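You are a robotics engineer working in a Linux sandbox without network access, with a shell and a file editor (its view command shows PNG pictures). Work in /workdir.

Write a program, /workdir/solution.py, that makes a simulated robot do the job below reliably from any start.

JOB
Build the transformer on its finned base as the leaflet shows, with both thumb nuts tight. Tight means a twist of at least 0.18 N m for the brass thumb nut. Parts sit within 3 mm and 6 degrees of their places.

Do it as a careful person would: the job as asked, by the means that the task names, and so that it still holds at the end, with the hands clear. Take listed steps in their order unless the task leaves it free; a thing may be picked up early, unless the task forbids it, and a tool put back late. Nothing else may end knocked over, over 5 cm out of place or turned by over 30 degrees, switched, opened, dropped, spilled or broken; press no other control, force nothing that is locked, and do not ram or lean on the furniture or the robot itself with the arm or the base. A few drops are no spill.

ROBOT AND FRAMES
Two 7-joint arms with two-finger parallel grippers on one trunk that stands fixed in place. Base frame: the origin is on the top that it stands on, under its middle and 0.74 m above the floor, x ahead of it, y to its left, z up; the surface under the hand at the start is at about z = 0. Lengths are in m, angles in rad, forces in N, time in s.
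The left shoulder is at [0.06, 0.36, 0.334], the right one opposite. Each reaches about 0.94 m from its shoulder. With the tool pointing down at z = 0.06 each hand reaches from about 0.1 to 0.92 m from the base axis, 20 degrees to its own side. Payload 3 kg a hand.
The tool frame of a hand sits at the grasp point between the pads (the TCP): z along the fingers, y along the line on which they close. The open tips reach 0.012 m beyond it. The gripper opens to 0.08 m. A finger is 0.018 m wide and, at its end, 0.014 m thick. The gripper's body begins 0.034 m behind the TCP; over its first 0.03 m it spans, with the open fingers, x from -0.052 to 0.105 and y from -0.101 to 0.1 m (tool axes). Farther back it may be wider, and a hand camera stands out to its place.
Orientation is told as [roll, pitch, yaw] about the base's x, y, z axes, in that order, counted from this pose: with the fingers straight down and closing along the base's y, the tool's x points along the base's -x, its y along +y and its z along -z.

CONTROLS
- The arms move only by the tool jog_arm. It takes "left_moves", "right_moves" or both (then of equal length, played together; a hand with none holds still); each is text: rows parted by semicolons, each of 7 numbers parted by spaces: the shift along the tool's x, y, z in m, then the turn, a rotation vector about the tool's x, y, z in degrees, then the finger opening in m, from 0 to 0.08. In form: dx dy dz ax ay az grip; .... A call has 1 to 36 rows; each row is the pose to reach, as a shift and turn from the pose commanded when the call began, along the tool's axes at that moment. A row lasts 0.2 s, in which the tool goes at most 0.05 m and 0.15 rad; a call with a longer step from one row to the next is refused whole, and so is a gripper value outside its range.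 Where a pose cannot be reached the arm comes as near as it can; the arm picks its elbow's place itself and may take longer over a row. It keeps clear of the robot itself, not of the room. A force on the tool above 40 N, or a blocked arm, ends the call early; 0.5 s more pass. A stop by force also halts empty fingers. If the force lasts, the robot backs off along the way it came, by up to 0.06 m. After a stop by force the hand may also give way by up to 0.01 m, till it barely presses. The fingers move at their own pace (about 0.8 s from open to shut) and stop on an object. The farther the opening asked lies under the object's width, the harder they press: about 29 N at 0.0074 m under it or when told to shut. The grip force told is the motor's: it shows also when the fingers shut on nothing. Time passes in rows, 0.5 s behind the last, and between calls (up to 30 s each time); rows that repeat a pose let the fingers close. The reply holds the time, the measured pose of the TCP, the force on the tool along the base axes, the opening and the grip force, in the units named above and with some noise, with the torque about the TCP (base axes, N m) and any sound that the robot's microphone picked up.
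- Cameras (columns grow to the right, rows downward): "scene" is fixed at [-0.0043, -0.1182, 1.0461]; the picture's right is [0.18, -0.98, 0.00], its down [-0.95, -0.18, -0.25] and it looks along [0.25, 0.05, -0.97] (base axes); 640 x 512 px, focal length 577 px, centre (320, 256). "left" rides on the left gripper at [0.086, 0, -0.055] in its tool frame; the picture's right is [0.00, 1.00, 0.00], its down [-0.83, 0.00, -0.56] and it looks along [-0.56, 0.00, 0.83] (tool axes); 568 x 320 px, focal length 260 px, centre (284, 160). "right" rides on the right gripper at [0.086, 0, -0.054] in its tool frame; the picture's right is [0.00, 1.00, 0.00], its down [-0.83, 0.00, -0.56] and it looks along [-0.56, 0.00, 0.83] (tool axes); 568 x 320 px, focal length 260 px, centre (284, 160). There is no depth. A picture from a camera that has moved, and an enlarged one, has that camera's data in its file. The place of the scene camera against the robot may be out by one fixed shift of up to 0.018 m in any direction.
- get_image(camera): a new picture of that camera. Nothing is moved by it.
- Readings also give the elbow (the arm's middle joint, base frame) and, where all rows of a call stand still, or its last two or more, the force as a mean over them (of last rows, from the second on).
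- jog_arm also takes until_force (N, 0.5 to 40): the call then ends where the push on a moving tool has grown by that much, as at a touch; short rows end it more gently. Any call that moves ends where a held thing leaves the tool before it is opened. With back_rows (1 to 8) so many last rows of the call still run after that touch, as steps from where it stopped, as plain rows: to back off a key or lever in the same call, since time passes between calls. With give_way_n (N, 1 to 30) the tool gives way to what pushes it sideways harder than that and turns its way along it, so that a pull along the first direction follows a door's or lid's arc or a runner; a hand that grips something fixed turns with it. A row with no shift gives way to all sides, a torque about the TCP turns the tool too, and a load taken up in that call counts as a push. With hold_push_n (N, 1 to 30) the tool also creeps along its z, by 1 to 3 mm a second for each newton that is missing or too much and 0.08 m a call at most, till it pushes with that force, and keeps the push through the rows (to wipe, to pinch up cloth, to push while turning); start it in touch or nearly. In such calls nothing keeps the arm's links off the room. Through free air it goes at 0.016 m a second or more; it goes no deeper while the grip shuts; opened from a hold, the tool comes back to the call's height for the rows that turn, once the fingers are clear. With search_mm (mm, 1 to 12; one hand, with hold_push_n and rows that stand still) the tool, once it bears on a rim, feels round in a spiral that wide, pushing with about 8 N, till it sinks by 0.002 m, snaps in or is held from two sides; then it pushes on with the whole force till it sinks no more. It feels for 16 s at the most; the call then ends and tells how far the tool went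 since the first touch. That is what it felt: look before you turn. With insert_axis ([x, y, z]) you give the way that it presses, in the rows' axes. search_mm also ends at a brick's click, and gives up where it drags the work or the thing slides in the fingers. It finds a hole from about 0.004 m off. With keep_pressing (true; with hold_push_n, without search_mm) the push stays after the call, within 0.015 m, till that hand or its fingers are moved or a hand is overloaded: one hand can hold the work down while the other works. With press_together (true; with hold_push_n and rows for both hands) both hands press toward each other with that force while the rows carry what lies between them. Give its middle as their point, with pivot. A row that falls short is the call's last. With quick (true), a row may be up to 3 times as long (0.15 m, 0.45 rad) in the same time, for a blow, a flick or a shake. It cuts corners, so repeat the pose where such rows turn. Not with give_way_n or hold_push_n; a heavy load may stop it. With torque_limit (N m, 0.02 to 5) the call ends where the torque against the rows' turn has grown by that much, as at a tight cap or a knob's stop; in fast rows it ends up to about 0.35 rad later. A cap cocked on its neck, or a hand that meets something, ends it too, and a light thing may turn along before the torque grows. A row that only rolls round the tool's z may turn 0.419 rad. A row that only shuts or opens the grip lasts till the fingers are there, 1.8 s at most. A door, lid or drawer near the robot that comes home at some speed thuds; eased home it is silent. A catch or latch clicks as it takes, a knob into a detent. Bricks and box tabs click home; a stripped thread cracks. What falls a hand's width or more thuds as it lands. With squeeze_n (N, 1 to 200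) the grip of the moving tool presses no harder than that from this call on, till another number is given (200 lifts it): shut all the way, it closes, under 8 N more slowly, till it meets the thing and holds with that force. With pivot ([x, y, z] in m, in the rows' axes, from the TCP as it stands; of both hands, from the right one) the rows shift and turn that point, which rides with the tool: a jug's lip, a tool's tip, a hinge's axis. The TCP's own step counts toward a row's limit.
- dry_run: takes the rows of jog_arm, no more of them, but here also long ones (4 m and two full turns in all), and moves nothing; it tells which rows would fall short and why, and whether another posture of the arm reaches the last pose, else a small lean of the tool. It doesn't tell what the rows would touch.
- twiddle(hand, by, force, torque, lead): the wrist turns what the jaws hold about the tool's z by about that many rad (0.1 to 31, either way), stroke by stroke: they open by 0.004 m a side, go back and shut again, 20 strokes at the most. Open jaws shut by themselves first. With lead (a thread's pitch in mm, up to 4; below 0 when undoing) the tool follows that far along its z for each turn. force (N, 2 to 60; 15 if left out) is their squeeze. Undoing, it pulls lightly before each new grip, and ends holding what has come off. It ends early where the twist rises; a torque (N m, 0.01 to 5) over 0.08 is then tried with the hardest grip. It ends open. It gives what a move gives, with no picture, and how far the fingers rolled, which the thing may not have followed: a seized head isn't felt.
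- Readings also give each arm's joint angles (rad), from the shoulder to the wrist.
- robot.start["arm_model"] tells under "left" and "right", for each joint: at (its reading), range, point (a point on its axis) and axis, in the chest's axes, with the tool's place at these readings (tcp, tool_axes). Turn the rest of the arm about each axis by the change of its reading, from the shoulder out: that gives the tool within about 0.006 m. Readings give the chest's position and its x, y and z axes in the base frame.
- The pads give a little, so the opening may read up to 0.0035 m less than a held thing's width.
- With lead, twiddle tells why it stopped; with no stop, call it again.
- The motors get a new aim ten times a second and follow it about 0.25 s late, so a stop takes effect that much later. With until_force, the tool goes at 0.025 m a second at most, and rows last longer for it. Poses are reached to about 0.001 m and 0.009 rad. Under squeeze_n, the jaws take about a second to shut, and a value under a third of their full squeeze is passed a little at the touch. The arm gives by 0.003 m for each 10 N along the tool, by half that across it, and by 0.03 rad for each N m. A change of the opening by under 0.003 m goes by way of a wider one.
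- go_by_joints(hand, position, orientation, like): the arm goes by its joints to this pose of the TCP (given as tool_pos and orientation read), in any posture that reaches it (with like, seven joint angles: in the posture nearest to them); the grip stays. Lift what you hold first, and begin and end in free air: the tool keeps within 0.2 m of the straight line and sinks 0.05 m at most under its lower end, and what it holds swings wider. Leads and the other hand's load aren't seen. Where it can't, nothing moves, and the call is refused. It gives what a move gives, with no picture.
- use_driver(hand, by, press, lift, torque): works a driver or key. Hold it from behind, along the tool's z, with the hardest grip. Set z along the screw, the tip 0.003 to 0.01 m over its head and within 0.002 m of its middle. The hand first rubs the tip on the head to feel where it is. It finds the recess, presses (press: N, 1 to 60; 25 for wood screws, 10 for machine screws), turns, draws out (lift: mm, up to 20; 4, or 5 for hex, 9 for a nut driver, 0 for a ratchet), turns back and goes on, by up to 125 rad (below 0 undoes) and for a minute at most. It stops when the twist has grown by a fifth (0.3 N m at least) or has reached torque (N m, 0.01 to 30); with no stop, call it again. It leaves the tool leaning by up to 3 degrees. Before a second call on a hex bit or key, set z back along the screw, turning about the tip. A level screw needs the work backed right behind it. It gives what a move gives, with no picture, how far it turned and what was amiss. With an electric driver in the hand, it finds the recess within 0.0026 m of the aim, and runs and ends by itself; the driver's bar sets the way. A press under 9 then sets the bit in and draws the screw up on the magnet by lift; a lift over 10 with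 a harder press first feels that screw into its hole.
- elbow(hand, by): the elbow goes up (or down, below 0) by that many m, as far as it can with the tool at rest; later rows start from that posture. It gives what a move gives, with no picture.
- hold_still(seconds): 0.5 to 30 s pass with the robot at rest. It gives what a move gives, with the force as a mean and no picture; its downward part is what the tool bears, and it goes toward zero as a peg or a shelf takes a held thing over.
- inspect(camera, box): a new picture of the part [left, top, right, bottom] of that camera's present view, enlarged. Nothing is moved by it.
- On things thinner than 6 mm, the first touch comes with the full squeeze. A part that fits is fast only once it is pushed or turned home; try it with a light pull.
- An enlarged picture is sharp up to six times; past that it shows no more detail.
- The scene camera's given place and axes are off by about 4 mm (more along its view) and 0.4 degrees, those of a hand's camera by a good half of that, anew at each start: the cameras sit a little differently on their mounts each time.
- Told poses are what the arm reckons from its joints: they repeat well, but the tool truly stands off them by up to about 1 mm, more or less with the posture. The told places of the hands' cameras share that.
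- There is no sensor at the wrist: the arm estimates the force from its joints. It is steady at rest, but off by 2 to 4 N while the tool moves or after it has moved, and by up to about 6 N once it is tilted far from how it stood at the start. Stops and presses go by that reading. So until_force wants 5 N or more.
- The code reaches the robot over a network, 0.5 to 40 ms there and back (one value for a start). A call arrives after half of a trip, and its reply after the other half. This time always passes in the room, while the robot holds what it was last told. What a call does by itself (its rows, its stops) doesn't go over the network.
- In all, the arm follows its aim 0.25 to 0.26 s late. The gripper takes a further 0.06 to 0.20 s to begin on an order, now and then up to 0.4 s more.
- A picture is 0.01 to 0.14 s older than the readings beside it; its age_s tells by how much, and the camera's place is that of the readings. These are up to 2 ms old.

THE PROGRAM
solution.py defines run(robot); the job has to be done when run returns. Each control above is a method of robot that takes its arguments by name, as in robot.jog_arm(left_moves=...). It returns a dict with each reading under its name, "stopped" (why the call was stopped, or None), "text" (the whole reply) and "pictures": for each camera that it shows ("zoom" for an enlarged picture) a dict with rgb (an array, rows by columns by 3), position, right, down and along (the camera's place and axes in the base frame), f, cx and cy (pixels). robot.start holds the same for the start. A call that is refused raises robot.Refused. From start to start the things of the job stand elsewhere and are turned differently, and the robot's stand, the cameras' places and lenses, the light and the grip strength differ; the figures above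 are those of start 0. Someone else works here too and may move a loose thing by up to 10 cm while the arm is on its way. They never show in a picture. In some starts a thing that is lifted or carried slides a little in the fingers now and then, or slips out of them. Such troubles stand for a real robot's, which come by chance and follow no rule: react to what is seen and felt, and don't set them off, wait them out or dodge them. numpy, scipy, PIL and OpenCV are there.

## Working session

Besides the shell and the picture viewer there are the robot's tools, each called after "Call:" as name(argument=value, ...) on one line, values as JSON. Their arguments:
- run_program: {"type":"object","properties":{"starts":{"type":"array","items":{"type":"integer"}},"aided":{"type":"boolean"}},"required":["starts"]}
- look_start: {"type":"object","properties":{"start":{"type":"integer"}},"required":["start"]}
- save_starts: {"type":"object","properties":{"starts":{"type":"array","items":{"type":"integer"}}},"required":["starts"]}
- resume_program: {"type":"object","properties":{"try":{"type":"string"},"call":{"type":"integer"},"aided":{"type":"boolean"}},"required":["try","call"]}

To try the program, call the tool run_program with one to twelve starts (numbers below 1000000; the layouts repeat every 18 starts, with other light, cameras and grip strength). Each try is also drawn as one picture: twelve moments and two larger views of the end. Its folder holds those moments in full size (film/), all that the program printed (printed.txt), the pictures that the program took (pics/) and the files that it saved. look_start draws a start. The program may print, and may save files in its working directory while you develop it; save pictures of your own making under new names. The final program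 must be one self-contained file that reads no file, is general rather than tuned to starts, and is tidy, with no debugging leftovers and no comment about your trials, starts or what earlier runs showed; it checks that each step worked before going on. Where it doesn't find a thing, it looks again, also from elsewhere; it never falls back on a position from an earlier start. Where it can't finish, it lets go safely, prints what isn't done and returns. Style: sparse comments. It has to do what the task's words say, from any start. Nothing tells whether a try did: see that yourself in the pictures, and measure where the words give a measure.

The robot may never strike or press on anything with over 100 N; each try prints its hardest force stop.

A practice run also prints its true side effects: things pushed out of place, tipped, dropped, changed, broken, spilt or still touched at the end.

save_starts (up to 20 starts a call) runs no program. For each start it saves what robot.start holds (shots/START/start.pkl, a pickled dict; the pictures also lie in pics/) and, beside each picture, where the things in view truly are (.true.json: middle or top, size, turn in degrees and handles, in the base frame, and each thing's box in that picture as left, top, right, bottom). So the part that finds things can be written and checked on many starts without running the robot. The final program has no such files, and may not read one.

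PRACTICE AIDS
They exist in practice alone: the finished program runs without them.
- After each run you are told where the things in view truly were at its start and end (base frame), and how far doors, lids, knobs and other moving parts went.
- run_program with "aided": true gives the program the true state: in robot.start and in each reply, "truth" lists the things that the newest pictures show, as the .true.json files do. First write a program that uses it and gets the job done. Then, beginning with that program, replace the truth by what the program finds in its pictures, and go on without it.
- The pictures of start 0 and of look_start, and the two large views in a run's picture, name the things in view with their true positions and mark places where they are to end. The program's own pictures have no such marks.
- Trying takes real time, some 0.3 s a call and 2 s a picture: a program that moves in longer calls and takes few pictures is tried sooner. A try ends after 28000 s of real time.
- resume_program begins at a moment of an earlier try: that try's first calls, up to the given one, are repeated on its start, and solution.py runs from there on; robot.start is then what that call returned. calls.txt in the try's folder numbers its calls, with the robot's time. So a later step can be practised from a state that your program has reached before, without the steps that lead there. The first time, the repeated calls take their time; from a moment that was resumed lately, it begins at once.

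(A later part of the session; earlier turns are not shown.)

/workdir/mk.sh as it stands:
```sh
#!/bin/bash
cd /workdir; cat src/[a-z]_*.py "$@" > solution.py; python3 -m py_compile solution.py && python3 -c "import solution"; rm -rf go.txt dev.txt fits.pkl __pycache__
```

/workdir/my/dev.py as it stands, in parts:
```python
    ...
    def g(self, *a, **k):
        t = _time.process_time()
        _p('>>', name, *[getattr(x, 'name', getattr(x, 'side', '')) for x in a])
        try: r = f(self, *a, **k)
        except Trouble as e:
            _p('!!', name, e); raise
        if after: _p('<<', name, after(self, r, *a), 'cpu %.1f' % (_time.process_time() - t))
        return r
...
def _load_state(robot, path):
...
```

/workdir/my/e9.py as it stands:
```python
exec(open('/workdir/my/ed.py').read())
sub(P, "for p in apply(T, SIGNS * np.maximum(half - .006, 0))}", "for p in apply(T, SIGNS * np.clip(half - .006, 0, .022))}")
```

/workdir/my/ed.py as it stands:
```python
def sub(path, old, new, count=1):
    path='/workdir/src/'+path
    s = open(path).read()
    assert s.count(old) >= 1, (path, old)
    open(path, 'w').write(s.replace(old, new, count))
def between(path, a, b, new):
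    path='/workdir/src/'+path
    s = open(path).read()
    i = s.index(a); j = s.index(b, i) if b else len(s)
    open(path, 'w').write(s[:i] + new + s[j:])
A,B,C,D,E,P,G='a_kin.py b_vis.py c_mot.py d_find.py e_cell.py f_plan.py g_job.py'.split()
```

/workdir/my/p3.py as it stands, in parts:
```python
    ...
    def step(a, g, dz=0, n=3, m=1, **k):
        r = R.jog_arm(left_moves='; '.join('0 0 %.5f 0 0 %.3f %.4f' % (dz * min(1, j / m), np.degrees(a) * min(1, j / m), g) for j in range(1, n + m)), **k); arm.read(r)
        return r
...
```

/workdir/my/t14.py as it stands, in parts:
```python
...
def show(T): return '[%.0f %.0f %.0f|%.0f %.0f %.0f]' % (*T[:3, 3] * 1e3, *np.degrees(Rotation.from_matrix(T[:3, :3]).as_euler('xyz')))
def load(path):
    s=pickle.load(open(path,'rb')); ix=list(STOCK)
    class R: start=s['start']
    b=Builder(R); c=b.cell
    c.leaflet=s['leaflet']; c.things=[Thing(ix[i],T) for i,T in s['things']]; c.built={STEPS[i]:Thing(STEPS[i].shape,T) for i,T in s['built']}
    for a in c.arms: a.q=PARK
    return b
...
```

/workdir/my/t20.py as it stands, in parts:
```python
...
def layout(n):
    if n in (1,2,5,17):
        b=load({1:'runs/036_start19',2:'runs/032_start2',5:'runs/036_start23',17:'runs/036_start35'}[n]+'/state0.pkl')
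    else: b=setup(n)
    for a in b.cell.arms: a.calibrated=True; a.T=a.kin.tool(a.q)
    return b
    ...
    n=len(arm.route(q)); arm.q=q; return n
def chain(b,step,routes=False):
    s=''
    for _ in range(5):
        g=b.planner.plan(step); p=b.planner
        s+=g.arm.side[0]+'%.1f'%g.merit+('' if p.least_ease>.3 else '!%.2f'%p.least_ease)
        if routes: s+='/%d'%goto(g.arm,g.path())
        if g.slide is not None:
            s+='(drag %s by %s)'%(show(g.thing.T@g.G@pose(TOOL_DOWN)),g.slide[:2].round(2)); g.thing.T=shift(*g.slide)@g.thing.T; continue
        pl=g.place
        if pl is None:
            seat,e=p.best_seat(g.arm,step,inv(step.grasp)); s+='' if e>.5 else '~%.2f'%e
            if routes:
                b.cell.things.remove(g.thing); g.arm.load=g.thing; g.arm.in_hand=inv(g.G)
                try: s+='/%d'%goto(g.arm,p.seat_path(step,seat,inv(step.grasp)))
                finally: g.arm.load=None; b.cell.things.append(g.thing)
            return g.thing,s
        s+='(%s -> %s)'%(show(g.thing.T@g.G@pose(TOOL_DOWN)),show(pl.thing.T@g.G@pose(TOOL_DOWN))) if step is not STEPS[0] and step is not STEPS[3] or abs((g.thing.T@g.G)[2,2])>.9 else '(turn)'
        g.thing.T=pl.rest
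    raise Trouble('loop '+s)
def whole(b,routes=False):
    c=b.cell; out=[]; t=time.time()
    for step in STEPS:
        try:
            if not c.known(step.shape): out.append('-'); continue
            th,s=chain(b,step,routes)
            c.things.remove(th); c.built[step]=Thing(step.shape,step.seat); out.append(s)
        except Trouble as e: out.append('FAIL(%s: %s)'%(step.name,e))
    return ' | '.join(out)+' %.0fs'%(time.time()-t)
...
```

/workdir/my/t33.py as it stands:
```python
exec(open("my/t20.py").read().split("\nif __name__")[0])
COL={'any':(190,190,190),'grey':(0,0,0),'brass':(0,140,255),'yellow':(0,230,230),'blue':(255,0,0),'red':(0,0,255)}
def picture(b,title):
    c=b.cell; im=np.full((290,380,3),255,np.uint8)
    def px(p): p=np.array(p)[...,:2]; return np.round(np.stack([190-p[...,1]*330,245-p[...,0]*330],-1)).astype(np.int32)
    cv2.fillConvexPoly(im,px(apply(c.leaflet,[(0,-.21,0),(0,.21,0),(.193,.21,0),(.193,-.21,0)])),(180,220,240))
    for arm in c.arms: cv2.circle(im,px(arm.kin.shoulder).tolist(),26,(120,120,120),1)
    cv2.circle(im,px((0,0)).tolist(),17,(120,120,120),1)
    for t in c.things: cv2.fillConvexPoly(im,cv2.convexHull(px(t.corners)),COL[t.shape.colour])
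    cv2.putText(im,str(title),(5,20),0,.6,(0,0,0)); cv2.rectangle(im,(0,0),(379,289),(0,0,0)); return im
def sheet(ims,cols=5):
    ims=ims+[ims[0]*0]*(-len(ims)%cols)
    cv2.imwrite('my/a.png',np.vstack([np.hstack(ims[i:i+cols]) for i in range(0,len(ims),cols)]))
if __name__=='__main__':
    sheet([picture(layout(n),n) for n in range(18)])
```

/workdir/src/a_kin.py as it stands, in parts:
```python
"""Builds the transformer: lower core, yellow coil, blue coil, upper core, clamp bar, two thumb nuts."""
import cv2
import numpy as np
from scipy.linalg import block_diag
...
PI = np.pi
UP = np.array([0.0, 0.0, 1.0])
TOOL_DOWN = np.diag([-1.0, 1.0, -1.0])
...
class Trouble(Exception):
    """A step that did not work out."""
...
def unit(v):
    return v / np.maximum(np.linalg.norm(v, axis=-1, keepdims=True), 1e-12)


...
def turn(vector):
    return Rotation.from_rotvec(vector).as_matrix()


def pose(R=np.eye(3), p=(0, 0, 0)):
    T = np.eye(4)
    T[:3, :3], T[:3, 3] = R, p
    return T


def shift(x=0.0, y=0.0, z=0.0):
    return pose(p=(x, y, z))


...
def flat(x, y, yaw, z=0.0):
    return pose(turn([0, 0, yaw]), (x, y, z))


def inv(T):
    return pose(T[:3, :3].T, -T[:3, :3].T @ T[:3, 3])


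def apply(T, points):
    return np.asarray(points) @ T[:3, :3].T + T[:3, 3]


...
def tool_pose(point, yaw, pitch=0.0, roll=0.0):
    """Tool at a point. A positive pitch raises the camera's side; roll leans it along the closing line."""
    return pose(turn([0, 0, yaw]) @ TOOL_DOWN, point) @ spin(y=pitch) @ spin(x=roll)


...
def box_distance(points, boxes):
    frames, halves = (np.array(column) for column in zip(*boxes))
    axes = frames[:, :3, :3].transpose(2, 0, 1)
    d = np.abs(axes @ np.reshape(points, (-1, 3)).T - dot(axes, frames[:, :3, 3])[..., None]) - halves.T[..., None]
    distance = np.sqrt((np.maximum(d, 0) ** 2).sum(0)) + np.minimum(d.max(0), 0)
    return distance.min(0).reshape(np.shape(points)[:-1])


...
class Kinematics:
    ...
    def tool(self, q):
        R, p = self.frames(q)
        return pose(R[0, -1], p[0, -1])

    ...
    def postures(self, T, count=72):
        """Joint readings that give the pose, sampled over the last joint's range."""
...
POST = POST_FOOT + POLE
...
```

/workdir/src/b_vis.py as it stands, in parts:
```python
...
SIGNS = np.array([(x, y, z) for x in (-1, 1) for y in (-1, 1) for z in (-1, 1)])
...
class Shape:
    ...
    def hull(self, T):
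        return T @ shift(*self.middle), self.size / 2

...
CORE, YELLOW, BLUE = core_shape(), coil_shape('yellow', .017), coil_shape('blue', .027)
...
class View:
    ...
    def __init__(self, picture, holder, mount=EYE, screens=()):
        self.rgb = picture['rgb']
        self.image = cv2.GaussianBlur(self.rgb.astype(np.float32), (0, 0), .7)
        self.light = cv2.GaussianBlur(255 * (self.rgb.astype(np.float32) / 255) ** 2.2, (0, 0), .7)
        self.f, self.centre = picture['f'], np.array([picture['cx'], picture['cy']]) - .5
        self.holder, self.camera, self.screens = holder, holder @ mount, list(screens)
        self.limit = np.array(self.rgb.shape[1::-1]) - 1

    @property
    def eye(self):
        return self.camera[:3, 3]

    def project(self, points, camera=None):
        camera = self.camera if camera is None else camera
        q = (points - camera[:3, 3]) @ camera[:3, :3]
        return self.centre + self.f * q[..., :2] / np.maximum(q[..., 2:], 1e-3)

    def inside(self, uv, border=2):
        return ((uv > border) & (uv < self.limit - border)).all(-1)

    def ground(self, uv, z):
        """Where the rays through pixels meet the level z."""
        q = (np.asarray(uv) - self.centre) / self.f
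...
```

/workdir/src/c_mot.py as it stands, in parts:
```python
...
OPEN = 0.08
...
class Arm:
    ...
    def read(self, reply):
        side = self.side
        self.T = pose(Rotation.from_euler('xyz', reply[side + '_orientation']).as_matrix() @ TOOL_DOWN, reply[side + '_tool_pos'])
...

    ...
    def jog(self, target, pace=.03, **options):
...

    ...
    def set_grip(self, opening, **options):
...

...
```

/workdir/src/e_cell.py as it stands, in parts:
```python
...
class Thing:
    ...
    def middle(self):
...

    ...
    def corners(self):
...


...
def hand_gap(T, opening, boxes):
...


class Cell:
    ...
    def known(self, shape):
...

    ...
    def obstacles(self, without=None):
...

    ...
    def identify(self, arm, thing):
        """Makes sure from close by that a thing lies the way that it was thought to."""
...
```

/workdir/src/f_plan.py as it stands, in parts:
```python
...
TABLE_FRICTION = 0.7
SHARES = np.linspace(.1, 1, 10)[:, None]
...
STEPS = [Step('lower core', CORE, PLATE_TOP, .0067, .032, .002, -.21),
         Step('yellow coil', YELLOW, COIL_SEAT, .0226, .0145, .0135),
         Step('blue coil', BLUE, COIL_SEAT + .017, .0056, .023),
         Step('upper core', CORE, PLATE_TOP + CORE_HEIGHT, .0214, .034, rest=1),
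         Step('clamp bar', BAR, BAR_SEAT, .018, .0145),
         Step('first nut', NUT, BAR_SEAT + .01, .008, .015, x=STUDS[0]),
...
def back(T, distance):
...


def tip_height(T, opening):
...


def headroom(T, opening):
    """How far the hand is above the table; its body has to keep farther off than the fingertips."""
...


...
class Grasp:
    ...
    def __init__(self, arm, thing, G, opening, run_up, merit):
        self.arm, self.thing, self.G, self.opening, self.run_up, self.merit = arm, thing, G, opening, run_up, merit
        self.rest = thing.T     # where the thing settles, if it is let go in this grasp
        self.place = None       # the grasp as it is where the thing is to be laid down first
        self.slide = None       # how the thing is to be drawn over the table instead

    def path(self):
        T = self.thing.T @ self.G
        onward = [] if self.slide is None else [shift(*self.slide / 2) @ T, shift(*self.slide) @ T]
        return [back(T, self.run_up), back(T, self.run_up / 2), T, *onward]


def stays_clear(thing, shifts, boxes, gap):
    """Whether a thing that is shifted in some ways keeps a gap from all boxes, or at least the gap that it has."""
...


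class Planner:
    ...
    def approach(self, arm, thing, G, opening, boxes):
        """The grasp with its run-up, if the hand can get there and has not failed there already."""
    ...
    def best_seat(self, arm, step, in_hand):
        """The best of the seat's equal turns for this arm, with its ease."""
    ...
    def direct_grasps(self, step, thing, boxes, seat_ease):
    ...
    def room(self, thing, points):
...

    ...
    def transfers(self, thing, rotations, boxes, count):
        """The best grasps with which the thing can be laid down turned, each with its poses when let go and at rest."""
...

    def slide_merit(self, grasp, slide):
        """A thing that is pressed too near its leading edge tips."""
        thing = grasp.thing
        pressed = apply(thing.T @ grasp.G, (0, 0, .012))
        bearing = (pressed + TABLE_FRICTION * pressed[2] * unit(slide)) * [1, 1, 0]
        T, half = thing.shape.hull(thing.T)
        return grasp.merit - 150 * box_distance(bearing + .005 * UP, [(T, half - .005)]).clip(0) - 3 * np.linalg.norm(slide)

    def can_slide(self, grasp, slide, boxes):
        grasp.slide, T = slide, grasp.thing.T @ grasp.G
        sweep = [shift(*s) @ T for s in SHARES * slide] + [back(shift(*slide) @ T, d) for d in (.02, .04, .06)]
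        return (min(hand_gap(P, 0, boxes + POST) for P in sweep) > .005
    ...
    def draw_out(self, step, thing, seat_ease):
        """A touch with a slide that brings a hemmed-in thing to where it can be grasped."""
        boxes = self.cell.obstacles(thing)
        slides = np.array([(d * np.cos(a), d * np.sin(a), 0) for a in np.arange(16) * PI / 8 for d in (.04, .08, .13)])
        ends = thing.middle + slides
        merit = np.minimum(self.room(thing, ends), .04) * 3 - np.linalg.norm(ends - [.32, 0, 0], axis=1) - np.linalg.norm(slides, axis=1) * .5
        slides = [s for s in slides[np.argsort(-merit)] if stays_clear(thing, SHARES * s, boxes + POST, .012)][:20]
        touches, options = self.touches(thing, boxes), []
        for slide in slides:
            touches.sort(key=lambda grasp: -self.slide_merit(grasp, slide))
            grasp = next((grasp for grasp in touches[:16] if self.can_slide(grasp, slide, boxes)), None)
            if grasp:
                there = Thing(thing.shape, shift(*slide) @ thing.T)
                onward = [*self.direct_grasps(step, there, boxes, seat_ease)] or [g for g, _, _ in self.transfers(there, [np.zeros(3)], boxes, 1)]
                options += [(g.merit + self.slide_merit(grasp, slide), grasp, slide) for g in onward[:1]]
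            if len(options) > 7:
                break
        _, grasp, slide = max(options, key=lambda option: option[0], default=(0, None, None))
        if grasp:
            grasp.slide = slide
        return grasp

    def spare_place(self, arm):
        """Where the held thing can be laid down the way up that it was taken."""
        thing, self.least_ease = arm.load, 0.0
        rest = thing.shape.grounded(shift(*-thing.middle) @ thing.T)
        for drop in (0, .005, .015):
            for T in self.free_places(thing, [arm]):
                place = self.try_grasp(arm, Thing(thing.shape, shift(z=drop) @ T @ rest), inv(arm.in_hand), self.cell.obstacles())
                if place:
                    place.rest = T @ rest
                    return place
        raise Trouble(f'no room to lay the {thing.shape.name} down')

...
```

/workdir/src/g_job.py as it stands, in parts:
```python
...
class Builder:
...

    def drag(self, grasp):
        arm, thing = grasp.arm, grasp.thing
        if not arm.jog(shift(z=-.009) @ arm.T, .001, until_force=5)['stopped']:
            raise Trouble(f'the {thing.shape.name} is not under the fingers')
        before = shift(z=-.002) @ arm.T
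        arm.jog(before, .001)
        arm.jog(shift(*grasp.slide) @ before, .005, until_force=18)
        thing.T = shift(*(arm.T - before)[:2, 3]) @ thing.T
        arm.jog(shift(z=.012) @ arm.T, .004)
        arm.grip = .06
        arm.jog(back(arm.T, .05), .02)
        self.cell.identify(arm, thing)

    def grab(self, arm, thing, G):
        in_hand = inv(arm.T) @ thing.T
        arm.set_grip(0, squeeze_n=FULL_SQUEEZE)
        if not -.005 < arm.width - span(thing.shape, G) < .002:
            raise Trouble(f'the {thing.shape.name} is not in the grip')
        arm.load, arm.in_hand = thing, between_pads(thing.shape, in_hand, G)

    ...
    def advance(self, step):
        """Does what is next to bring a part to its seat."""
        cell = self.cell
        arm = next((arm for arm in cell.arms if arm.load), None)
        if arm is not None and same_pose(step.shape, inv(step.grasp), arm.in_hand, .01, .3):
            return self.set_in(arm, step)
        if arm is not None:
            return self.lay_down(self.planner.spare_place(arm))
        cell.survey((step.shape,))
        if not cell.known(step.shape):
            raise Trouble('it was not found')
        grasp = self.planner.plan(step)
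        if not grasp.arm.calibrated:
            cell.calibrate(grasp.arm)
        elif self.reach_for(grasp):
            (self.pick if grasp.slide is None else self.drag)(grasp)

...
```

```bash
cd /workdir; python3 - <<'EOF'
exec(open('/workdir/my/ed.py').read())
sub(P,"""        self.slide = None       # how the thing is to be drawn over the table instead
""","""        self.slide = None       # how the thing is to be slid over the table instead
""")
between(P,'    def slide_merit','    def spare_place','''    def pushes(self, thing, slide, boxes):
        """Poses in which the shut fingertips stand low behind the face that looks away from a slide."""
        way, own = unit(slide), [thing.shape.hull(thing.T)]
        if np.abs(way @ thing.T[:3, :3]).max() < .99 and not thing.shape.round:
            return
        for pitch in (0, -.25, .3, .55, .8, 1.05):
            for yaw in np.arctan2(way[1], way[0]) + np.array([0, 4, 2, 6, 1, 3, 5, 7]) * PI / 4:
                T = tool_pose(thing.middle, yaw, pitch) @ shift(z=-.008)
                poses = (shift(*(.004 - headroom(T, 0)) * UP - d * way) @ T for d in np.arange(.02, .1, .003))
                T = next((P for P in poses if hand_gap(P, 0, own) > .004), None)
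                if T is not None and box_distance(apply(T, SIGNS * [.009, .014, .012]), own).min() < .009:
                    yield from filter(None, (self.approach(arm, thing, inv(thing.T) @ T, 0.0, boxes + own) for arm in self.cell.arms))

    def tipping(self, grasp, slide):
        """How far outside its foot a thing comes to bear when it is pressed on its top and drawn along."""
        thing = grasp.thing
        pressed = apply(thing.T @ grasp.G, (0, 0, .012))
        bearing = (pressed + TABLE_FRICTION * pressed[2] * unit(slide)) * [1, 1, 0]
        T, half = thing.shape.hull(thing.T)
        return box_distance(bearing + .005 * UP, [(T, half - .005)]).clip(0)

    def can_slide(self, grasp, slide, boxes):
        grasp.slide, T = slide, grasp.thing.T @ grasp.G
        sweep = [shift(*s) @ T for s in SHARES * slide] + [back(shift(*slide) @ T, d) for d in (.02, .04, .06)]
        return (min(hand_gap(P, 0, boxes + POST) for P in sweep) > .005
                and grasp.arm.postures(grasp.path() + sweep[-1:], boxes)[1].max(initial=0) > self.least_ease)

    def draw_out(self, step, thing, seat_ease):
        """A push, or else a drag by its top, that brings a hemmed-in thing to where it can be grasped."""
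        boxes = self.cell.obstacles(thing)
        edge = min(thing.T[:3, :3].T, key=lambda axis: abs(axis[2]))
        slides = np.array([d * turn(a * UP) @ unit(edge * [1, 1, 0]) for a in np.arange(16) * PI / 8 for d in (.04, .08, .13)])
        ends = thing.middle + slides
        merit = np.minimum(self.room(thing, ends), .04) * 3 - np.linalg.norm(ends - [.32, 0, 0], axis=1) - np.linalg.norm(slides, axis=1) * .5
        slides = [s for s in slides[np.argsort(-merit)] if stays_clear(thing, SHARES * s, boxes + POST, .012)]
        touches, options = self.touches(thing, boxes), []
        for slide in slides[:30]:
            touches.sort(key=lambda grasp: 150 * self.tipping(grasp, slide) - grasp.merit)
            grasp = next((g for g in chain(self.pushes(thing, slide, boxes), touches[:16]) if self.can_slide(g, slide, boxes)), None)
            if grasp:
                cost = 3 * np.linalg.norm(slide) + (1.5 + 150 * self.tipping(grasp, slide) if grasp.on_top else 0)
                there = Thing(thing.shape, shift(*slide) @ thing.T)
                onward = [*self.direct_grasps(step, there, boxes, seat_ease)] or [g for g, _, _ in self.transfers(there, [np.zeros(3)], boxes, 1)]
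                options += [(g.merit + grasp.merit - cost, grasp, slide) for g in onward[:1]]
        _, grasp, slide = max(options, key=lambda option: option[0], default=(0, None, None))
        if grasp:
            grasp.slide = slide
        return grasp

''')
sub(P,'''    def path(self):
        T = self.thing.T @ self.G
''','''    @property
    def on_top(self):
        return tip_height(self.thing.T @ self.G, 0) > self.thing.corners[:, 2].max() - .003

    def path(self):
        T = self.thing.T @ self.G
''')
sub(A,'import cv2\n','from itertools import chain\n\nimport cv2\n')
between(G,'    def drag(self','    def grab','''    def slide(self, grasp):
        arm, thing = grasp.arm, grasp.thing
        if grasp.on_top:
            if not arm.jog(shift(z=-.009) @ arm.T, .001, until_force=5)['stopped']:
                raise Trouble(f'the {thing.shape.name} is not under the fingers')
            arm.jog(shift(z=-.002) @ arm.T, .001)
        before = arm.T
        arm.jog(shift(*grasp.slide) @ before, .005, until_force=18)
        thing.T = shift(*(arm.T - before)[:2, 3]) @ thing.T
        arm.jog(shift(*(.012 * UP if grasp.on_top else -.006 * unit(grasp.slide))) @ arm.T, .004)
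        arm.jog(back(arm.T, .05), .02)
        arm.set_grip(.06)
        self.cell.identify(arm, thing)

''')
sub(G,'self.pick if grasp.slide is None else self.drag','self.pick if grasp.slide is None else self.slide')
EOF
grep -n "drag\b" src/*.py my/dev.py | cut -c1-160
```

```text
src/f_plan.py:282:        """A push, or else a drag by its top, that brings a hemmed-in thing to where it can be grasped."""
my/dev.py:73:for _n in ('reach_for', 'drag', 'pick', 'insert', 'lay_down', 'verify', 'run_down', 'wring', 'recover', 'hand_at', 'retake', 'find_on_base'):
```

```bash
cd /workdir; python3 - <<'EOF'
exec(open('/workdir/my/ed.py').read())
between(G,'    def slide(self','        arm.jog(shift(*grasp.slide) @ before','''    def slide(self, grasp):
        arm, thing, before = grasp.arm, grasp.thing, grasp.arm.T
        if grasp.on_top:
            if not arm.jog(shift(z=-.009) @ arm.T, .001, until_force=5)['stopped']:
                raise Trouble(f'the {thing.shape.name} is not under the fingers')
            before = shift(z=-.002) @ arm.T
            arm.jog(before, .001)
''')
sub(G,'''        thing.T = shift(*(arm.T - before)[:2, 3]) @ thing.T
        arm.jog(shift(*(.012 * UP if grasp.on_top else -.006 * unit(grasp.slide))) @ arm.T, .004)
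''','''        thing.T = shift(*(arm.T - before)[:2, 3]) @ thing.T
        arm.jog(shift(*(.012 * UP if grasp.on_top else -.006 * unit(grasp.slide))) @ arm.T, .004)
''')
EOF
sed -i "s/'reach_for', 'drag'/'reach_for', 'slide'/" my/dev.py
sed -i 's/def chain(/def chain_(/; s/th,s=chain(/th,s=chain_(/; s/(drag %s by %s)'"'"'%(/(%s %s by %s)'"'"'%("drag" if g.on_top else "push",/' my/t20.py; grep -n "chain\|push" my/t20.py | cut -c1-200; wc -l my/t34b.txt;  OMP_NUM_THREADS=1 python3 my/t20.py 3 7 10 17
```

```text
3:t5=open('my/t5.py').read(); exec(t5[t5.index('def setup'):t5.index('def chain')])
16:def chain_(b,step,routes=False):
23:            s+='(%s %s by %s)'%("drag" if g.on_top else "push",show(g.thing.T@g.G@pose(TOOL_DOWN)),g.slide[:2].round(2)); g.thing.T=shift(*g.slide)@g.thing.T; continue
40:            th,s=chain_(b,step,routes)
9 my/t34b.txt
3: l1.2/1(turn)l3.3/2/3 | r1.5!0.15/2(drag [137 236 34|0 -14 150] by [0.11 0.07])r3.2/2/2 | r3.5/1/1 | l2.0/2([215 -165 23|0 0 92] -> [440 -300 23|0 0 -43])r3.3/2/2 | l1.7!0.15/2(push [362 17 16|0 0 4] by [-0.04 -0.  ])r3.3/3/3 | l1.8/2([338 -203 14|0 0 126] -> [280 -50 14|0 0 126])r3.3/3/2 | l2.7/2/2 132s
7: r3.3/3/1 | r3.5/2/1 | r0.9!0.15/2(drag [23 109 45|-0 46 30] by [-0.04  0.01])l0.9!0.15/3([-33 106 17|0 52 147] -> [480 -300 17|0 52 -168])r3.0/3/3 | l1.9/3([141 -87 22|0 0 164] -> [280 -50 22|0 0 -16])r3.2/3/1 | l0.4/3([40 -117 14|0 0 103] -> [215 -91 14|0 0 -122])r3.3/3/2 | r1.5/2([425 -212 17|0 -26 83] -> [440 -300 17|0 -26 83])r3.5/1/3 | r1.6/3([297 -455 17|0 -26 160] -> [440 -350 17|0 -26 70])r3.5/1/3 130s
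10: l1.5/2([215 -171 23|0 -26 -173] -> [355 -246 18|0 53 142])r1.5/3([360 -250 17|0 -26 142] -> [480 -254 19|-0 53 -83])r3.5/1/1 | r3.5/1/1 | r2.1/1([240 322 17|0 -14 -171] -> [280 200 17|0 -14 -171])r3.5/1/2 | r1.4!0.15/2(drag [90 17 50|0 46 30] by [0.02 0.13])r1.6/2([110 140 22|0 -26 -168] -> [281 245 22|0 56 -78])r1.2/2([280 250 17|0 -14 -78] -> [281 247 21|0 56 -78])r3.5/2/1 | r1.5/5([328 -400 17|-0 17 3] -> [280 200 17|-0 17 3])r3.5/3/1 | r3.5/1/1 | l1.3/2([178 -273 17|0 -26 -140] -> [237 -196 17|0 -26 -50])l3.5/1/1 68s
17: l1.5/1(turn)l3.5/1/2 | r1.8/2([176 195 15|0 0 133] -> [280 350 14|0 0 -92])r3.5/2/2 | r3.5/1/1 | r3.4/4/2 | r1.7!0.15/2(drag [163 -251 28|0 46 30] by [ 0.13 -0.02])l3.3/2/2 | l3.5/3/1 | l3.4/1/2 87s
```

```bash
cd /workdir; pkill -f t34.py; cat > my/t36.py <<'EOF'
exec(open("my/t20.py").read().split("\nif __name__")[0])
b=load(sys.argv[1]); c=b.cell; p=b.planner
for a in c.arms: a.calibrated=True; a.T=a.kin.tool(a.q)
sh=STEPS[int(sys.argv[2])].shape
if not c.known(sh): c.things.append(Thing(sh,flat(*map(float,sys.argv[3:6]))))
thing=min(c.known(sh),key=lambda t:np.linalg.norm(t.middle)); print(show(thing.T))
boxes=c.obstacles(thing); own=[sh.hull(thing.T)]
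for way in (thing.T[:3,0],-thing.T[:3,0],thing.T[:3,1],-thing.T[:3,1]):
    print('way',way.round(2),stays_clear(thing,SHARES*way*.04,boxes+POST,.012),stays_clear(thing,SHARES*way*.08,boxes+POST,.012))
    for pitch in (0, -.25, .3, .55, .8, 1.05):
        row=[]
        for yaw in np.arctan2(way[1], way[0]) + np.array([0, 4, 2, 6, 1, 3, 5, 7]) * PI / 4:
            T = tool_pose(thing.middle, yaw, pitch) @ shift(z=-.008)
            poses = (shift(*(.004 - headroom(T, 0)) * UP - d * way) @ T for d in np.arange(.02, .1, .003))
            T = next((P for P in poses if hand_gap(P, 0, own) > .004), None)
            if T is None: row.append('none'); continue
            tg=box_distance(apply(T, SIGNS * [.009, .014, .012]), own).min()
            gap=min(hand_gap(back(T, d), 0, boxes+own+POST) for d in (0, .015, .03, .05))
            if gap<.003: row.append('g%.0f'%(gap*1e3)); continue
            e=[a.postures([back(T,.06),T],boxes)[1].max(initial=0) for a in c.arms]
            row.append('t%.0f/g%.0f/o%.0f/e%.2f'%(tg*1e3,gap*1e3,1e3*max(hand_gap(back(T, r), OPEN, boxes+own+POST) for r in (.14,.1,.06)),max(e)))
        print(pitch,row)
EOF
OMP_NUM_THREADS=1 python3 my/t36.py runs/045_start100/state3.pkl 3 .0807 .0114 1.78
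```

```text
[81 11 0|0 0 102]
way [-0.21  0.98  0.  ] True True
0 ['g-18', 'g-17', 'g-27', 'g-27', 'g-22', 'g-33', 'g-34', 'g-33']
-0.25 ['g-15', 'g-27', 'g-8', 'g-33', 'g-18', 'g-33', 'g-40', 'g-33']
0.3 ['g-30', 'g-18', 'g-32', 'g-5', 'g-28', 'g-32', 'g-22', 'g-32']
0.55 ['none', 'g-7', 'g-38', 't15/g6/o44/e0.22', 'g-37', 'g-27', 'g-7', 'g-31']
0.8 ['none', 'g3', 'g-40', 't12/g4/o15/e0.00', 'none', 'g-36', 'g2', 'none']
1.05 ['none', 't4/g6/o78/e0.00', 'g-42', 'g-4', 'none', 'g-34', 'g-11', 'none']
way [ 0.21 -0.98 -0.  ] True True
0 ['g-22', 'g-22', 'g-27', 'g-27', 'g-33', 'g-34', 'g-33', 'g-9']
-0.25 ['g-16', 'g-32', 'g-33', 'g-7', 'g-36', 'g-40', 'g-33', 'g-1']
0.3 ['g-39', 'g-18', 'g-5', 'g-32', 'g-32', 'g-22', 'g-37', 'g-25']
0.55 ['none', 'g-7', 't15/g6/o66/e0.23', 'g-41', 'g-37', 'g-7', 'g-34', 'g-32']
0.8 ['none', 't2/g4/o91/e0.00', 't12/g4/o25/e0.71', 'g-45', 'none', 't1/g6/o117/e0.20', 'g-36', 'none']
1.05 ['none', 't4/g6/o106/e0.00', 'g2', 'g-45', 'none', 't2/g6/o125/e1.00', 'g-37', 'none']
way [-0.98 -0.21  0.  ] False False
0 ['g-25', 'g-34', 'g-33', 'g-33', 'g-6', 'g-13', 'g-6', 'g-13']
-0.25 ['g-9', 'g-40', 'g-27', 'g-33', 'g-0', 'g-28', 'g-25', 'g-5']
0.3 ['g-28', 'g-22', 'g-32', 'g-24', 'g-27', 'g-0', 'g-11', 'g-29']
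0.55 ['g-14', 'g-7', 'g-19', 'g-20', 'g-25', 'g-1', 'g-5', 'g-32']
0.8 ['none', 'g-3', 'g-9', 'g-11', 'none', 'g-18', 't2/g6/o69/e0.29', 'none']
1.05 ['none', 'g-17', 'g-3', 'g-5', 'none', 'g-18', 't-0/g4/o80/e0.96', 'none']
way [ 0.98  0.21 -0.  ] True True
0 ['g-34', 'g-33', 'g-38', 'g-38', 'g-33', 'g-33', 'g-33', 'g-33']
-0.25 ['g-33', 'g-33', 'g-33', 'g-35', 'g-40', 'g-33', 'g-33', 'g-42']
0.3 ['g-37', 'g-37', 'g-32', 'g-32', 'g-32', 'g-43', 'g-41', 'g-32']
0.55 ['g-37', 'g-42', 'g-31', 'g-27', 'g-35', 'g-38', 'g-42', 'g-37']
0.8 ['none', 'g-40', 'g-32', 'g-26', 'none', 'g-40', 'g-36', 'none']
1.05 ['none', 'g-39', 'g-28', 'g-24', 'none', 'g-38', 'g-37', 'none']
```

```bash
cd /workdir; cat my/p8.py | head -20; cat > my/p9.py <<'EOF'

def run(robot):
    b = _load_state(robot, '/workdir/runs/045_start100/state3.pkl'); c = b.cell
    arm = c.arms[1]; arm.grip = 0
    def tr(tag):
        r = robot.get_image(camera='right')
        t = [t for t in r.get('truth', []) if 'core' in t['name'] and t['centre'][0] < .2]
        print(tag, (arm.T[:3, 3] * 1e3).round(1), last, [(np.round(np.array(x['centre']) * 1e3, 1), x['yaw'], x['tilt']) for x in t])
    last = None
    tr('start')
    arm.jog(shift(z=-.009) @ arm.T, .001, until_force=5)
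    last = arm.jog(shift(z=-.002) @ arm.T, .001)['right_force']
    tr('pressed')
    way = np.array([np.cos(np.radians(90)), np.sin(np.radians(90)), 0])
    for k in range(8):
        last = arm.jog(shift(*way * .004) @ arm.T, .004)['right_force']
        tr(k)
EOF
./mk.sh my/dev.py my/p9.py
```

```text
def run(robot):
    b = _load_state(robot, '/workdir/runs/041_start61/state1.pkl'); c = b.cell
    l, r = c.arms
    print(l.q, r.q, _show(l.T), _show(r.T))
    if robot.start['time'] < 300:
        arm = l; T = l.kin.tool(np.array([1.23, 1.1, -0.02, 0.83, -0.51, 1.34, 1.89]))
    else:
        arm = r; T = shift(.06, .025) @ r.T
    print(arm.gaps(arm.q[None], c.obstacles(), hand_balls(0), arm.other.bulk()))
    for target in (T, back(arm.T, .05), shift(z=.05) @ arm.T):
        rep = c.robot.dry_run(**{arm.side + '_moves': arm.rows(target, .02)})
        print(rep['text'])
```

Call:
resume_program(try="045_start100", call=218, aided=true)

```text
start 100: the program ran to its end; ended at 329 s after 20 calls; force stops 0; side effects: tx core a is still touched; picture: runs/046_start100/film.png
truly, at the start (base frame, m): transformer base middle [0.27, -0.027, 0.055], turned -43.0 degrees; ferrite core middle [0.081, 0.011, 0.016], turned -78.0 degrees; wound coil middle [0.315, 0.108, 0.009], turned 67.0 degrees; wound coil middle [0.24, 0.322, 0.014], turned -81.0 degrees; ferrite core middle [0.215, -0.171, 0.016], turned -83.0 degrees; clamp bar middle [0.328, -0.4, 0.005], turned 3.0 degrees; brass thumb nut middle [0.428, -0.38, 0.008], turned 173.0 degrees; brass thumb nut middle [0.174, -0.276, 0.008], turned 10.0 degrees; leaflet middle [0.512, 0.077, 0.133], turned -98.0 degrees
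truly, at the end (base frame, m): transformer base middle [0.27, -0.027, 0.055], turned -43.0 degrees; ferrite core middle [0.081, 0.035, 0.016], turned -78.0 degrees; wound coil middle [0.27, -0.028, 0.045], turned -43.0 degrees; wound coil middle [0.27, -0.027, 0.067], turned -43.0 degrees; ferrite core middle [0.27, -0.027, 0.042], turned 137.0 degrees; brass thumb nut middle [0.174, -0.276, 0.008], turned 10.0 degrees; leaflet middle [0.512, 0.077, 0.133], turned -98.0 degrees
start [89.5 18.3 50.7] None [(array([81., 11., 16.]), -78.0, 0)]
pressed [90.4 19.  47. ] [-0.6, -1.7, 14.2] [(array([81., 11., 16.]), -78.0, 0)]
0 [90.6 23.8 47.2] [-0.9, 0.4, 9.2] [(array([81., 11., 16.]), -78.0, 0)]
1 [90.  26.4 47. ] [-0.8, -4.7, 9.9] [(array([81., 11., 16.]), -78.0, 0)]
2 [90.7 30.3 47. ] [1.3, -4.8, 10.2] [(array([82., 15., 16.]), -78.0, 0)]
3 [90.1 34.  47.1] [1.0, -4.2, 10.4] [(array([82., 19., 16.]), -78.0, 0)]
4 [89.7 37.8 47.1] [-0.3, -6.1, 10.7] [(array([81., 23., 16.]), -78.0, 0)]
5 [90.2 42.4 47.2] [-0.4, -5.0, 8.3] [(array([82., 27., 16.]), -78.0, 0)]
6 [89.4 46.4 47. ] [-3.0, -4.3, 10.0] [(array([81., 31., 16.]), -78.0, 0)]
7 [89.7 50.2 46.9] [-1.1, -5.2, 10.4] [(array([81., 35., 16.]), -78.0, 0)]
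```

```bash
cd /workdir; cp src_old5/f_plan.py src/f_plan.py; cp src_old5/a_kin.py src/a_kin.py; python3 - <<'EOF'
exec(open('/workdir/my/ed.py').read())
old=open('/workdir/src_old5/g_job.py').read()
between(G,'    def slide(self','    def grab',old[old.index('    def drag(self'):old.index('    def grab')])
sub(G,'self.pick if grasp.slide is None else self.slide','self.pick if grasp.slide is None else self.drag')
between(P,'    def slide_merit','    def can_slide','''    def slide_merit(self, grasp, slide):
        """A thing that is pressed too near its leading edge tips, and a tall one follows only lengthwise."""
        thing = grasp.thing
        pressed = apply(thing.T @ grasp.G, (0, 0, .012))
        bearing = (pressed + TABLE_FRICTION * pressed[2] * unit(slide)) * [1, 1, 0]
        T, half = thing.shape.hull(thing.T)
        outside = box_distance(bearing + .005 * UP, [(T, half - .005)]).clip(0)
        crosswise = np.abs(unit(slide) @ T[:3, :3])[half < T[2, 3] - .001].sum()
        return grasp.merit - 150 * outside - 3 * crosswise - 3 * np.linalg.norm(slide)

''')
sub(P,'''        slides = np.array([(d * np.cos(a), d * np.sin(a), 0) for a in np.arange(16) * PI / 8 for d in (.04, .08, .13)])
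''','''        edge = unit(min(thing.T[:3, :3].T, key=lambda axis: abs(axis[2])) * [1, 1, 0])
        slides = np.array([d * turn(a * UP) @ edge for a in np.arange(16) * PI / 8 for d in (.04, .08, .13)])
''')
sub(P,'boxes + POST, .012)][:20]','boxes + POST, .012)][:30]')
sub(P,'''            if len(options) > 7:
                break
''','')
EOF
sed -i "s/'reach_for', 'slide'/'reach_for', 'drag'/" my/dev.py; sed -i 's/"drag" if g.on_top else "push"/"drag"/' my/t20.py;  OMP_NUM_THREADS=1 python3 my/t20.py 3 7 10 17
```

```text
3: l1.2/1(turn)l3.3/2/3 | r1.5!0.15/2(drag [137 236 34|0 -14 150] by [0.11 0.07])r3.2/2/2 | r3.5/1/1 | l2.0/2([215 -165 23|0 0 92] -> [440 -300 23|0 0 -43])r3.3/2/2 | r2.0!0.15/1(drag [337 62 25|0 0 30] by [-0.04 -0.02])r3.5/2/3 | l1.8/2([338 -203 14|0 0 126] -> [280 -50 14|0 0 126])r3.3/3/2 | l2.7/4/2 50s
7: r3.3/3/1 | r3.5/2/1 | r0.9!0.15/2(drag [23 109 45|-0 46 30] by [-0.04  0.01])l0.9!0.15/3([-33 106 17|0 52 147] -> [480 -300 17|0 52 -168])r3.0/3/3 | l1.9/3([141 -87 22|0 0 164] -> [280 -50 22|0 0 -16])r3.2/3/1 | l0.4/3([40 -117 14|0 0 103] -> [215 -91 14|0 0 -122])r3.3/3/2 | r1.5/2([425 -212 17|0 -26 83] -> [440 -300 17|0 -26 83])r3.5/1/3 | r1.6/3([297 -455 17|0 -26 160] -> [440 -350 17|0 -26 70])r3.5/1/3 54s
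10: l1.5/2([215 -171 23|0 -26 -173] -> [355 -246 18|0 53 142])r1.5/3([360 -250 17|0 -26 142] -> [480 -254 19|-0 53 -83])r3.5/1/1 | r3.5/1/1 | r2.1/1([240 322 17|0 -14 -171] -> [280 200 17|0 -14 -171])r3.5/1/2 | r1.1!0.15/2(drag [91 10 50|0 46 30] by [-0.02  0.08])r1.3/1(turn)r1.3/2([280 200 17|0 -14 57] -> [281 247 21|0 56 -78])r3.5/1/1 | r1.5/6([328 -400 17|-0 17 3] -> [280 200 17|-0 17 3])r3.5/4/1 | r3.5/1/1 | l1.3/2([178 -273 17|0 -26 -140] -> [237 -196 17|0 -26 -50])l3.5/1/1 32s
17: l1.5/1(turn)l3.5/1/2 | r1.8/2([176 195 15|0 0 133] -> [280 350 14|0 0 -92])r3.5/2/2 | r3.5/1/1 | r3.4/4/2 | r1.7!0.15/2(drag [163 -251 28|0 46 30] by [ 0.13 -0.02])l3.3/2/2 | l3.5/3/1 | l3.4/1/2 38s
```

```bash
cd /workdir; python3 - <<'EOF'
exec(open('/workdir/my/ed.py').read())
between(P,'        ends = thing.middle + slides','        _, grasp, slide = max(options','''        ends = thing.middle + slides
        gains = np.minimum(self.room(thing, ends), .04) * 3 - np.linalg.norm(ends - [.32, 0, 0], axis=1)
        ranked = np.argsort(np.linalg.norm(slides, axis=1) * .5 - gains)
        clear = [(slides[i], gains[i]) for i in ranked if stays_clear(thing, SHARES * slides[i], boxes + POST, .012)]
        touches, options = self.touches(thing, boxes), []
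        for slide, gain in clear[:30]:
            touches.sort(key=lambda grasp: -self.slide_merit(grasp, slide))
            grasp = next((grasp for grasp in touches[:16] if self.can_slide(grasp, slide, boxes)), None)
            if grasp:
                there = Thing(thing.shape, shift(*slide) @ thing.T)
                onward = [*self.direct_grasps(step, there, boxes, seat_ease)] or [g for g, _, _ in self.transfers(there, [np.zeros(3)], boxes, 1)]
                options += [(g.merit + self.slide_merit(grasp, slide) + 6 * gain, grasp, slide) for g in onward[:1]]
''')
EOF
OMP_NUM_THREADS=1 python3 my/t20.py 3 7 10 17 | grep -o "^[0-9]*:\|[lr][0-9.!/]*(drag[^)]*)[^ ]*\|[0-9]*s$"
```

```text
3:
r1.5!0.15/2(drag [137 236 34|0 -14 150] by [0.11 0.07])r3.2/2/2
r2.0!0.15/1(drag [337 62 25|0 0 30] by [-0.03 -0.03])r3.5/2/2
48s
7:
r0.9!0.15/2(drag [23 109 45|-0 46 30] by [-0.04  0.01])l0.9!0.15/3([-33
49s
10:
r1.1!0.15/2(drag [91 10 50|0 46 30] by [-0.02  0.08])r1.3/1(turn)r1.3/2([280
31s
17:
r1.4!0.15/2(drag [161 -259 28|0 46 30] by [0.11 0.08])l3.2/2/2
37s
```

```bash
cd /workdir; cat > my/t37.py <<'EOF'
exec(open("my/t20.py").read().split("\nif __name__")[0])
b=layout(7); c=b.cell; self=b.planner; step=STEPS[2]
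for s in STEPS[:2]:
    th=min(c.known(s.shape),key=lambda t:-t.middle[0]); c.things.remove(th); c.built[s]=Thing(s.shape,s.seat)
thing=c.known(BLUE)[0]; print(show(thing.T)); self.least_ease=.15
seat_ease = {arm: self.best_seat(arm, step, inv(step.grasp))[1] for arm in c.arms}
boxes = self.cell.obstacles(thing)
edge = unit(min(thing.T[:3, :3].T, key=lambda axis: abs(axis[2])) * [1, 1, 0])
slides = np.array([d * turn(a * UP) @ edge for a in np.arange(16) * PI / 8 for d in (.04, .08, .13)])
ends = thing.middle + slides
gains = np.minimum(self.room(thing, ends), .04) * 3 - np.linalg.norm(ends - [.32, 0, 0], axis=1)
ranked = np.argsort(np.linalg.norm(slides, axis=1) * .5 - gains)
clear = [(slides[i], gains[i]) for i in ranked if stays_clear(thing, SHARES * slides[i], boxes + POST, .012)]
touches = self.touches(thing, boxes)
print([(g.arm.side[0],show(g.thing.T@g.G@pose(TOOL_DOWN)),round(g.merit,1)) for g in touches])
for slide,gain in clear[:30]:
    touches.sort(key=lambda grasp: -self.slide_merit(grasp, slide))
    grasp = next((grasp for grasp in touches[:16] if self.can_slide(grasp, slide, boxes)), None)
    s=''
    if grasp:
        there = Thing(thing.shape, shift(*slide) @ thing.T)
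        onward = [*self.direct_grasps(step, there, boxes, seat_ease)] or [g for g, _, _ in self.transfers(there, [np.zeros(3)], boxes, 1)]
        s='%.2f %s'%(self.slide_merit(grasp, slide),[round(g.merit,2) for g in onward[:1]])
    print(slide[:2],'%.2f'%gain,s)
EOF
OMP_NUM_THREADS=1 python3 my/t37.py
```

```text
[6 99 0|0 0 -123]
[('r', '[-3 122 45|0 32 30]', np.float64(1.3)), ('r', '[7 116 45|0 32 30]', np.float64(1.0)), ('r', '[-20 99 45|0 46 120]', np.float64(1.1)), ('r', '[-10 92 45|0 46 120]', np.float64(1.2)), ('r', '[3 83 45|0 46 120]', np.float64(0.9)), ('r', '[10 118 45|-0 46 30]', np.float64(1.1)), ('r', '[23 109 45|-0 46 30]', np.float64(0.9))]
[0.033 0.023] -0.19 
[0.107 0.074] -0.15 
[0.022 0.034] -0.20 
[0.039 0.008] -0.20 -0.30 [np.float64(0.84)]
[0.066 0.045] -0.18 
[0.007 0.039] -0.22 
[0.044 0.067] -0.20 
[-0.008  0.039] -0.23 
[ 0.039 -0.007] -0.24 0.88 [np.float64(0.16)]
[-0.023  0.033] -0.24 
[0.015 0.079] -0.23 
[-0.034  0.022] -0.27 0.40 []
[0.078 0.017] -0.25 -0.42 []
[ 0.067 -0.044] -0.25 
[-0.017  0.078] -0.26 
[ 0.034 -0.022] -0.28 
[-0.045  0.066] -0.28 
[-0.039  0.007] -0.30 0.83 [np.float64(0.92)]
[-0.067  0.044] -0.29 -0.03 []
[-0.079  0.015] -0.29 -0.91 [np.float64(1.26)]
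[0.071 0.109] -0.27 
[-0.109  0.071] -0.34 
[-0.128  0.024] -0.34 -1.33 [np.float64(1.65)]
[-0.074  0.107] -0.37 
[0.024 0.128] -0.38 
[-0.027  0.127] -0.42 
```

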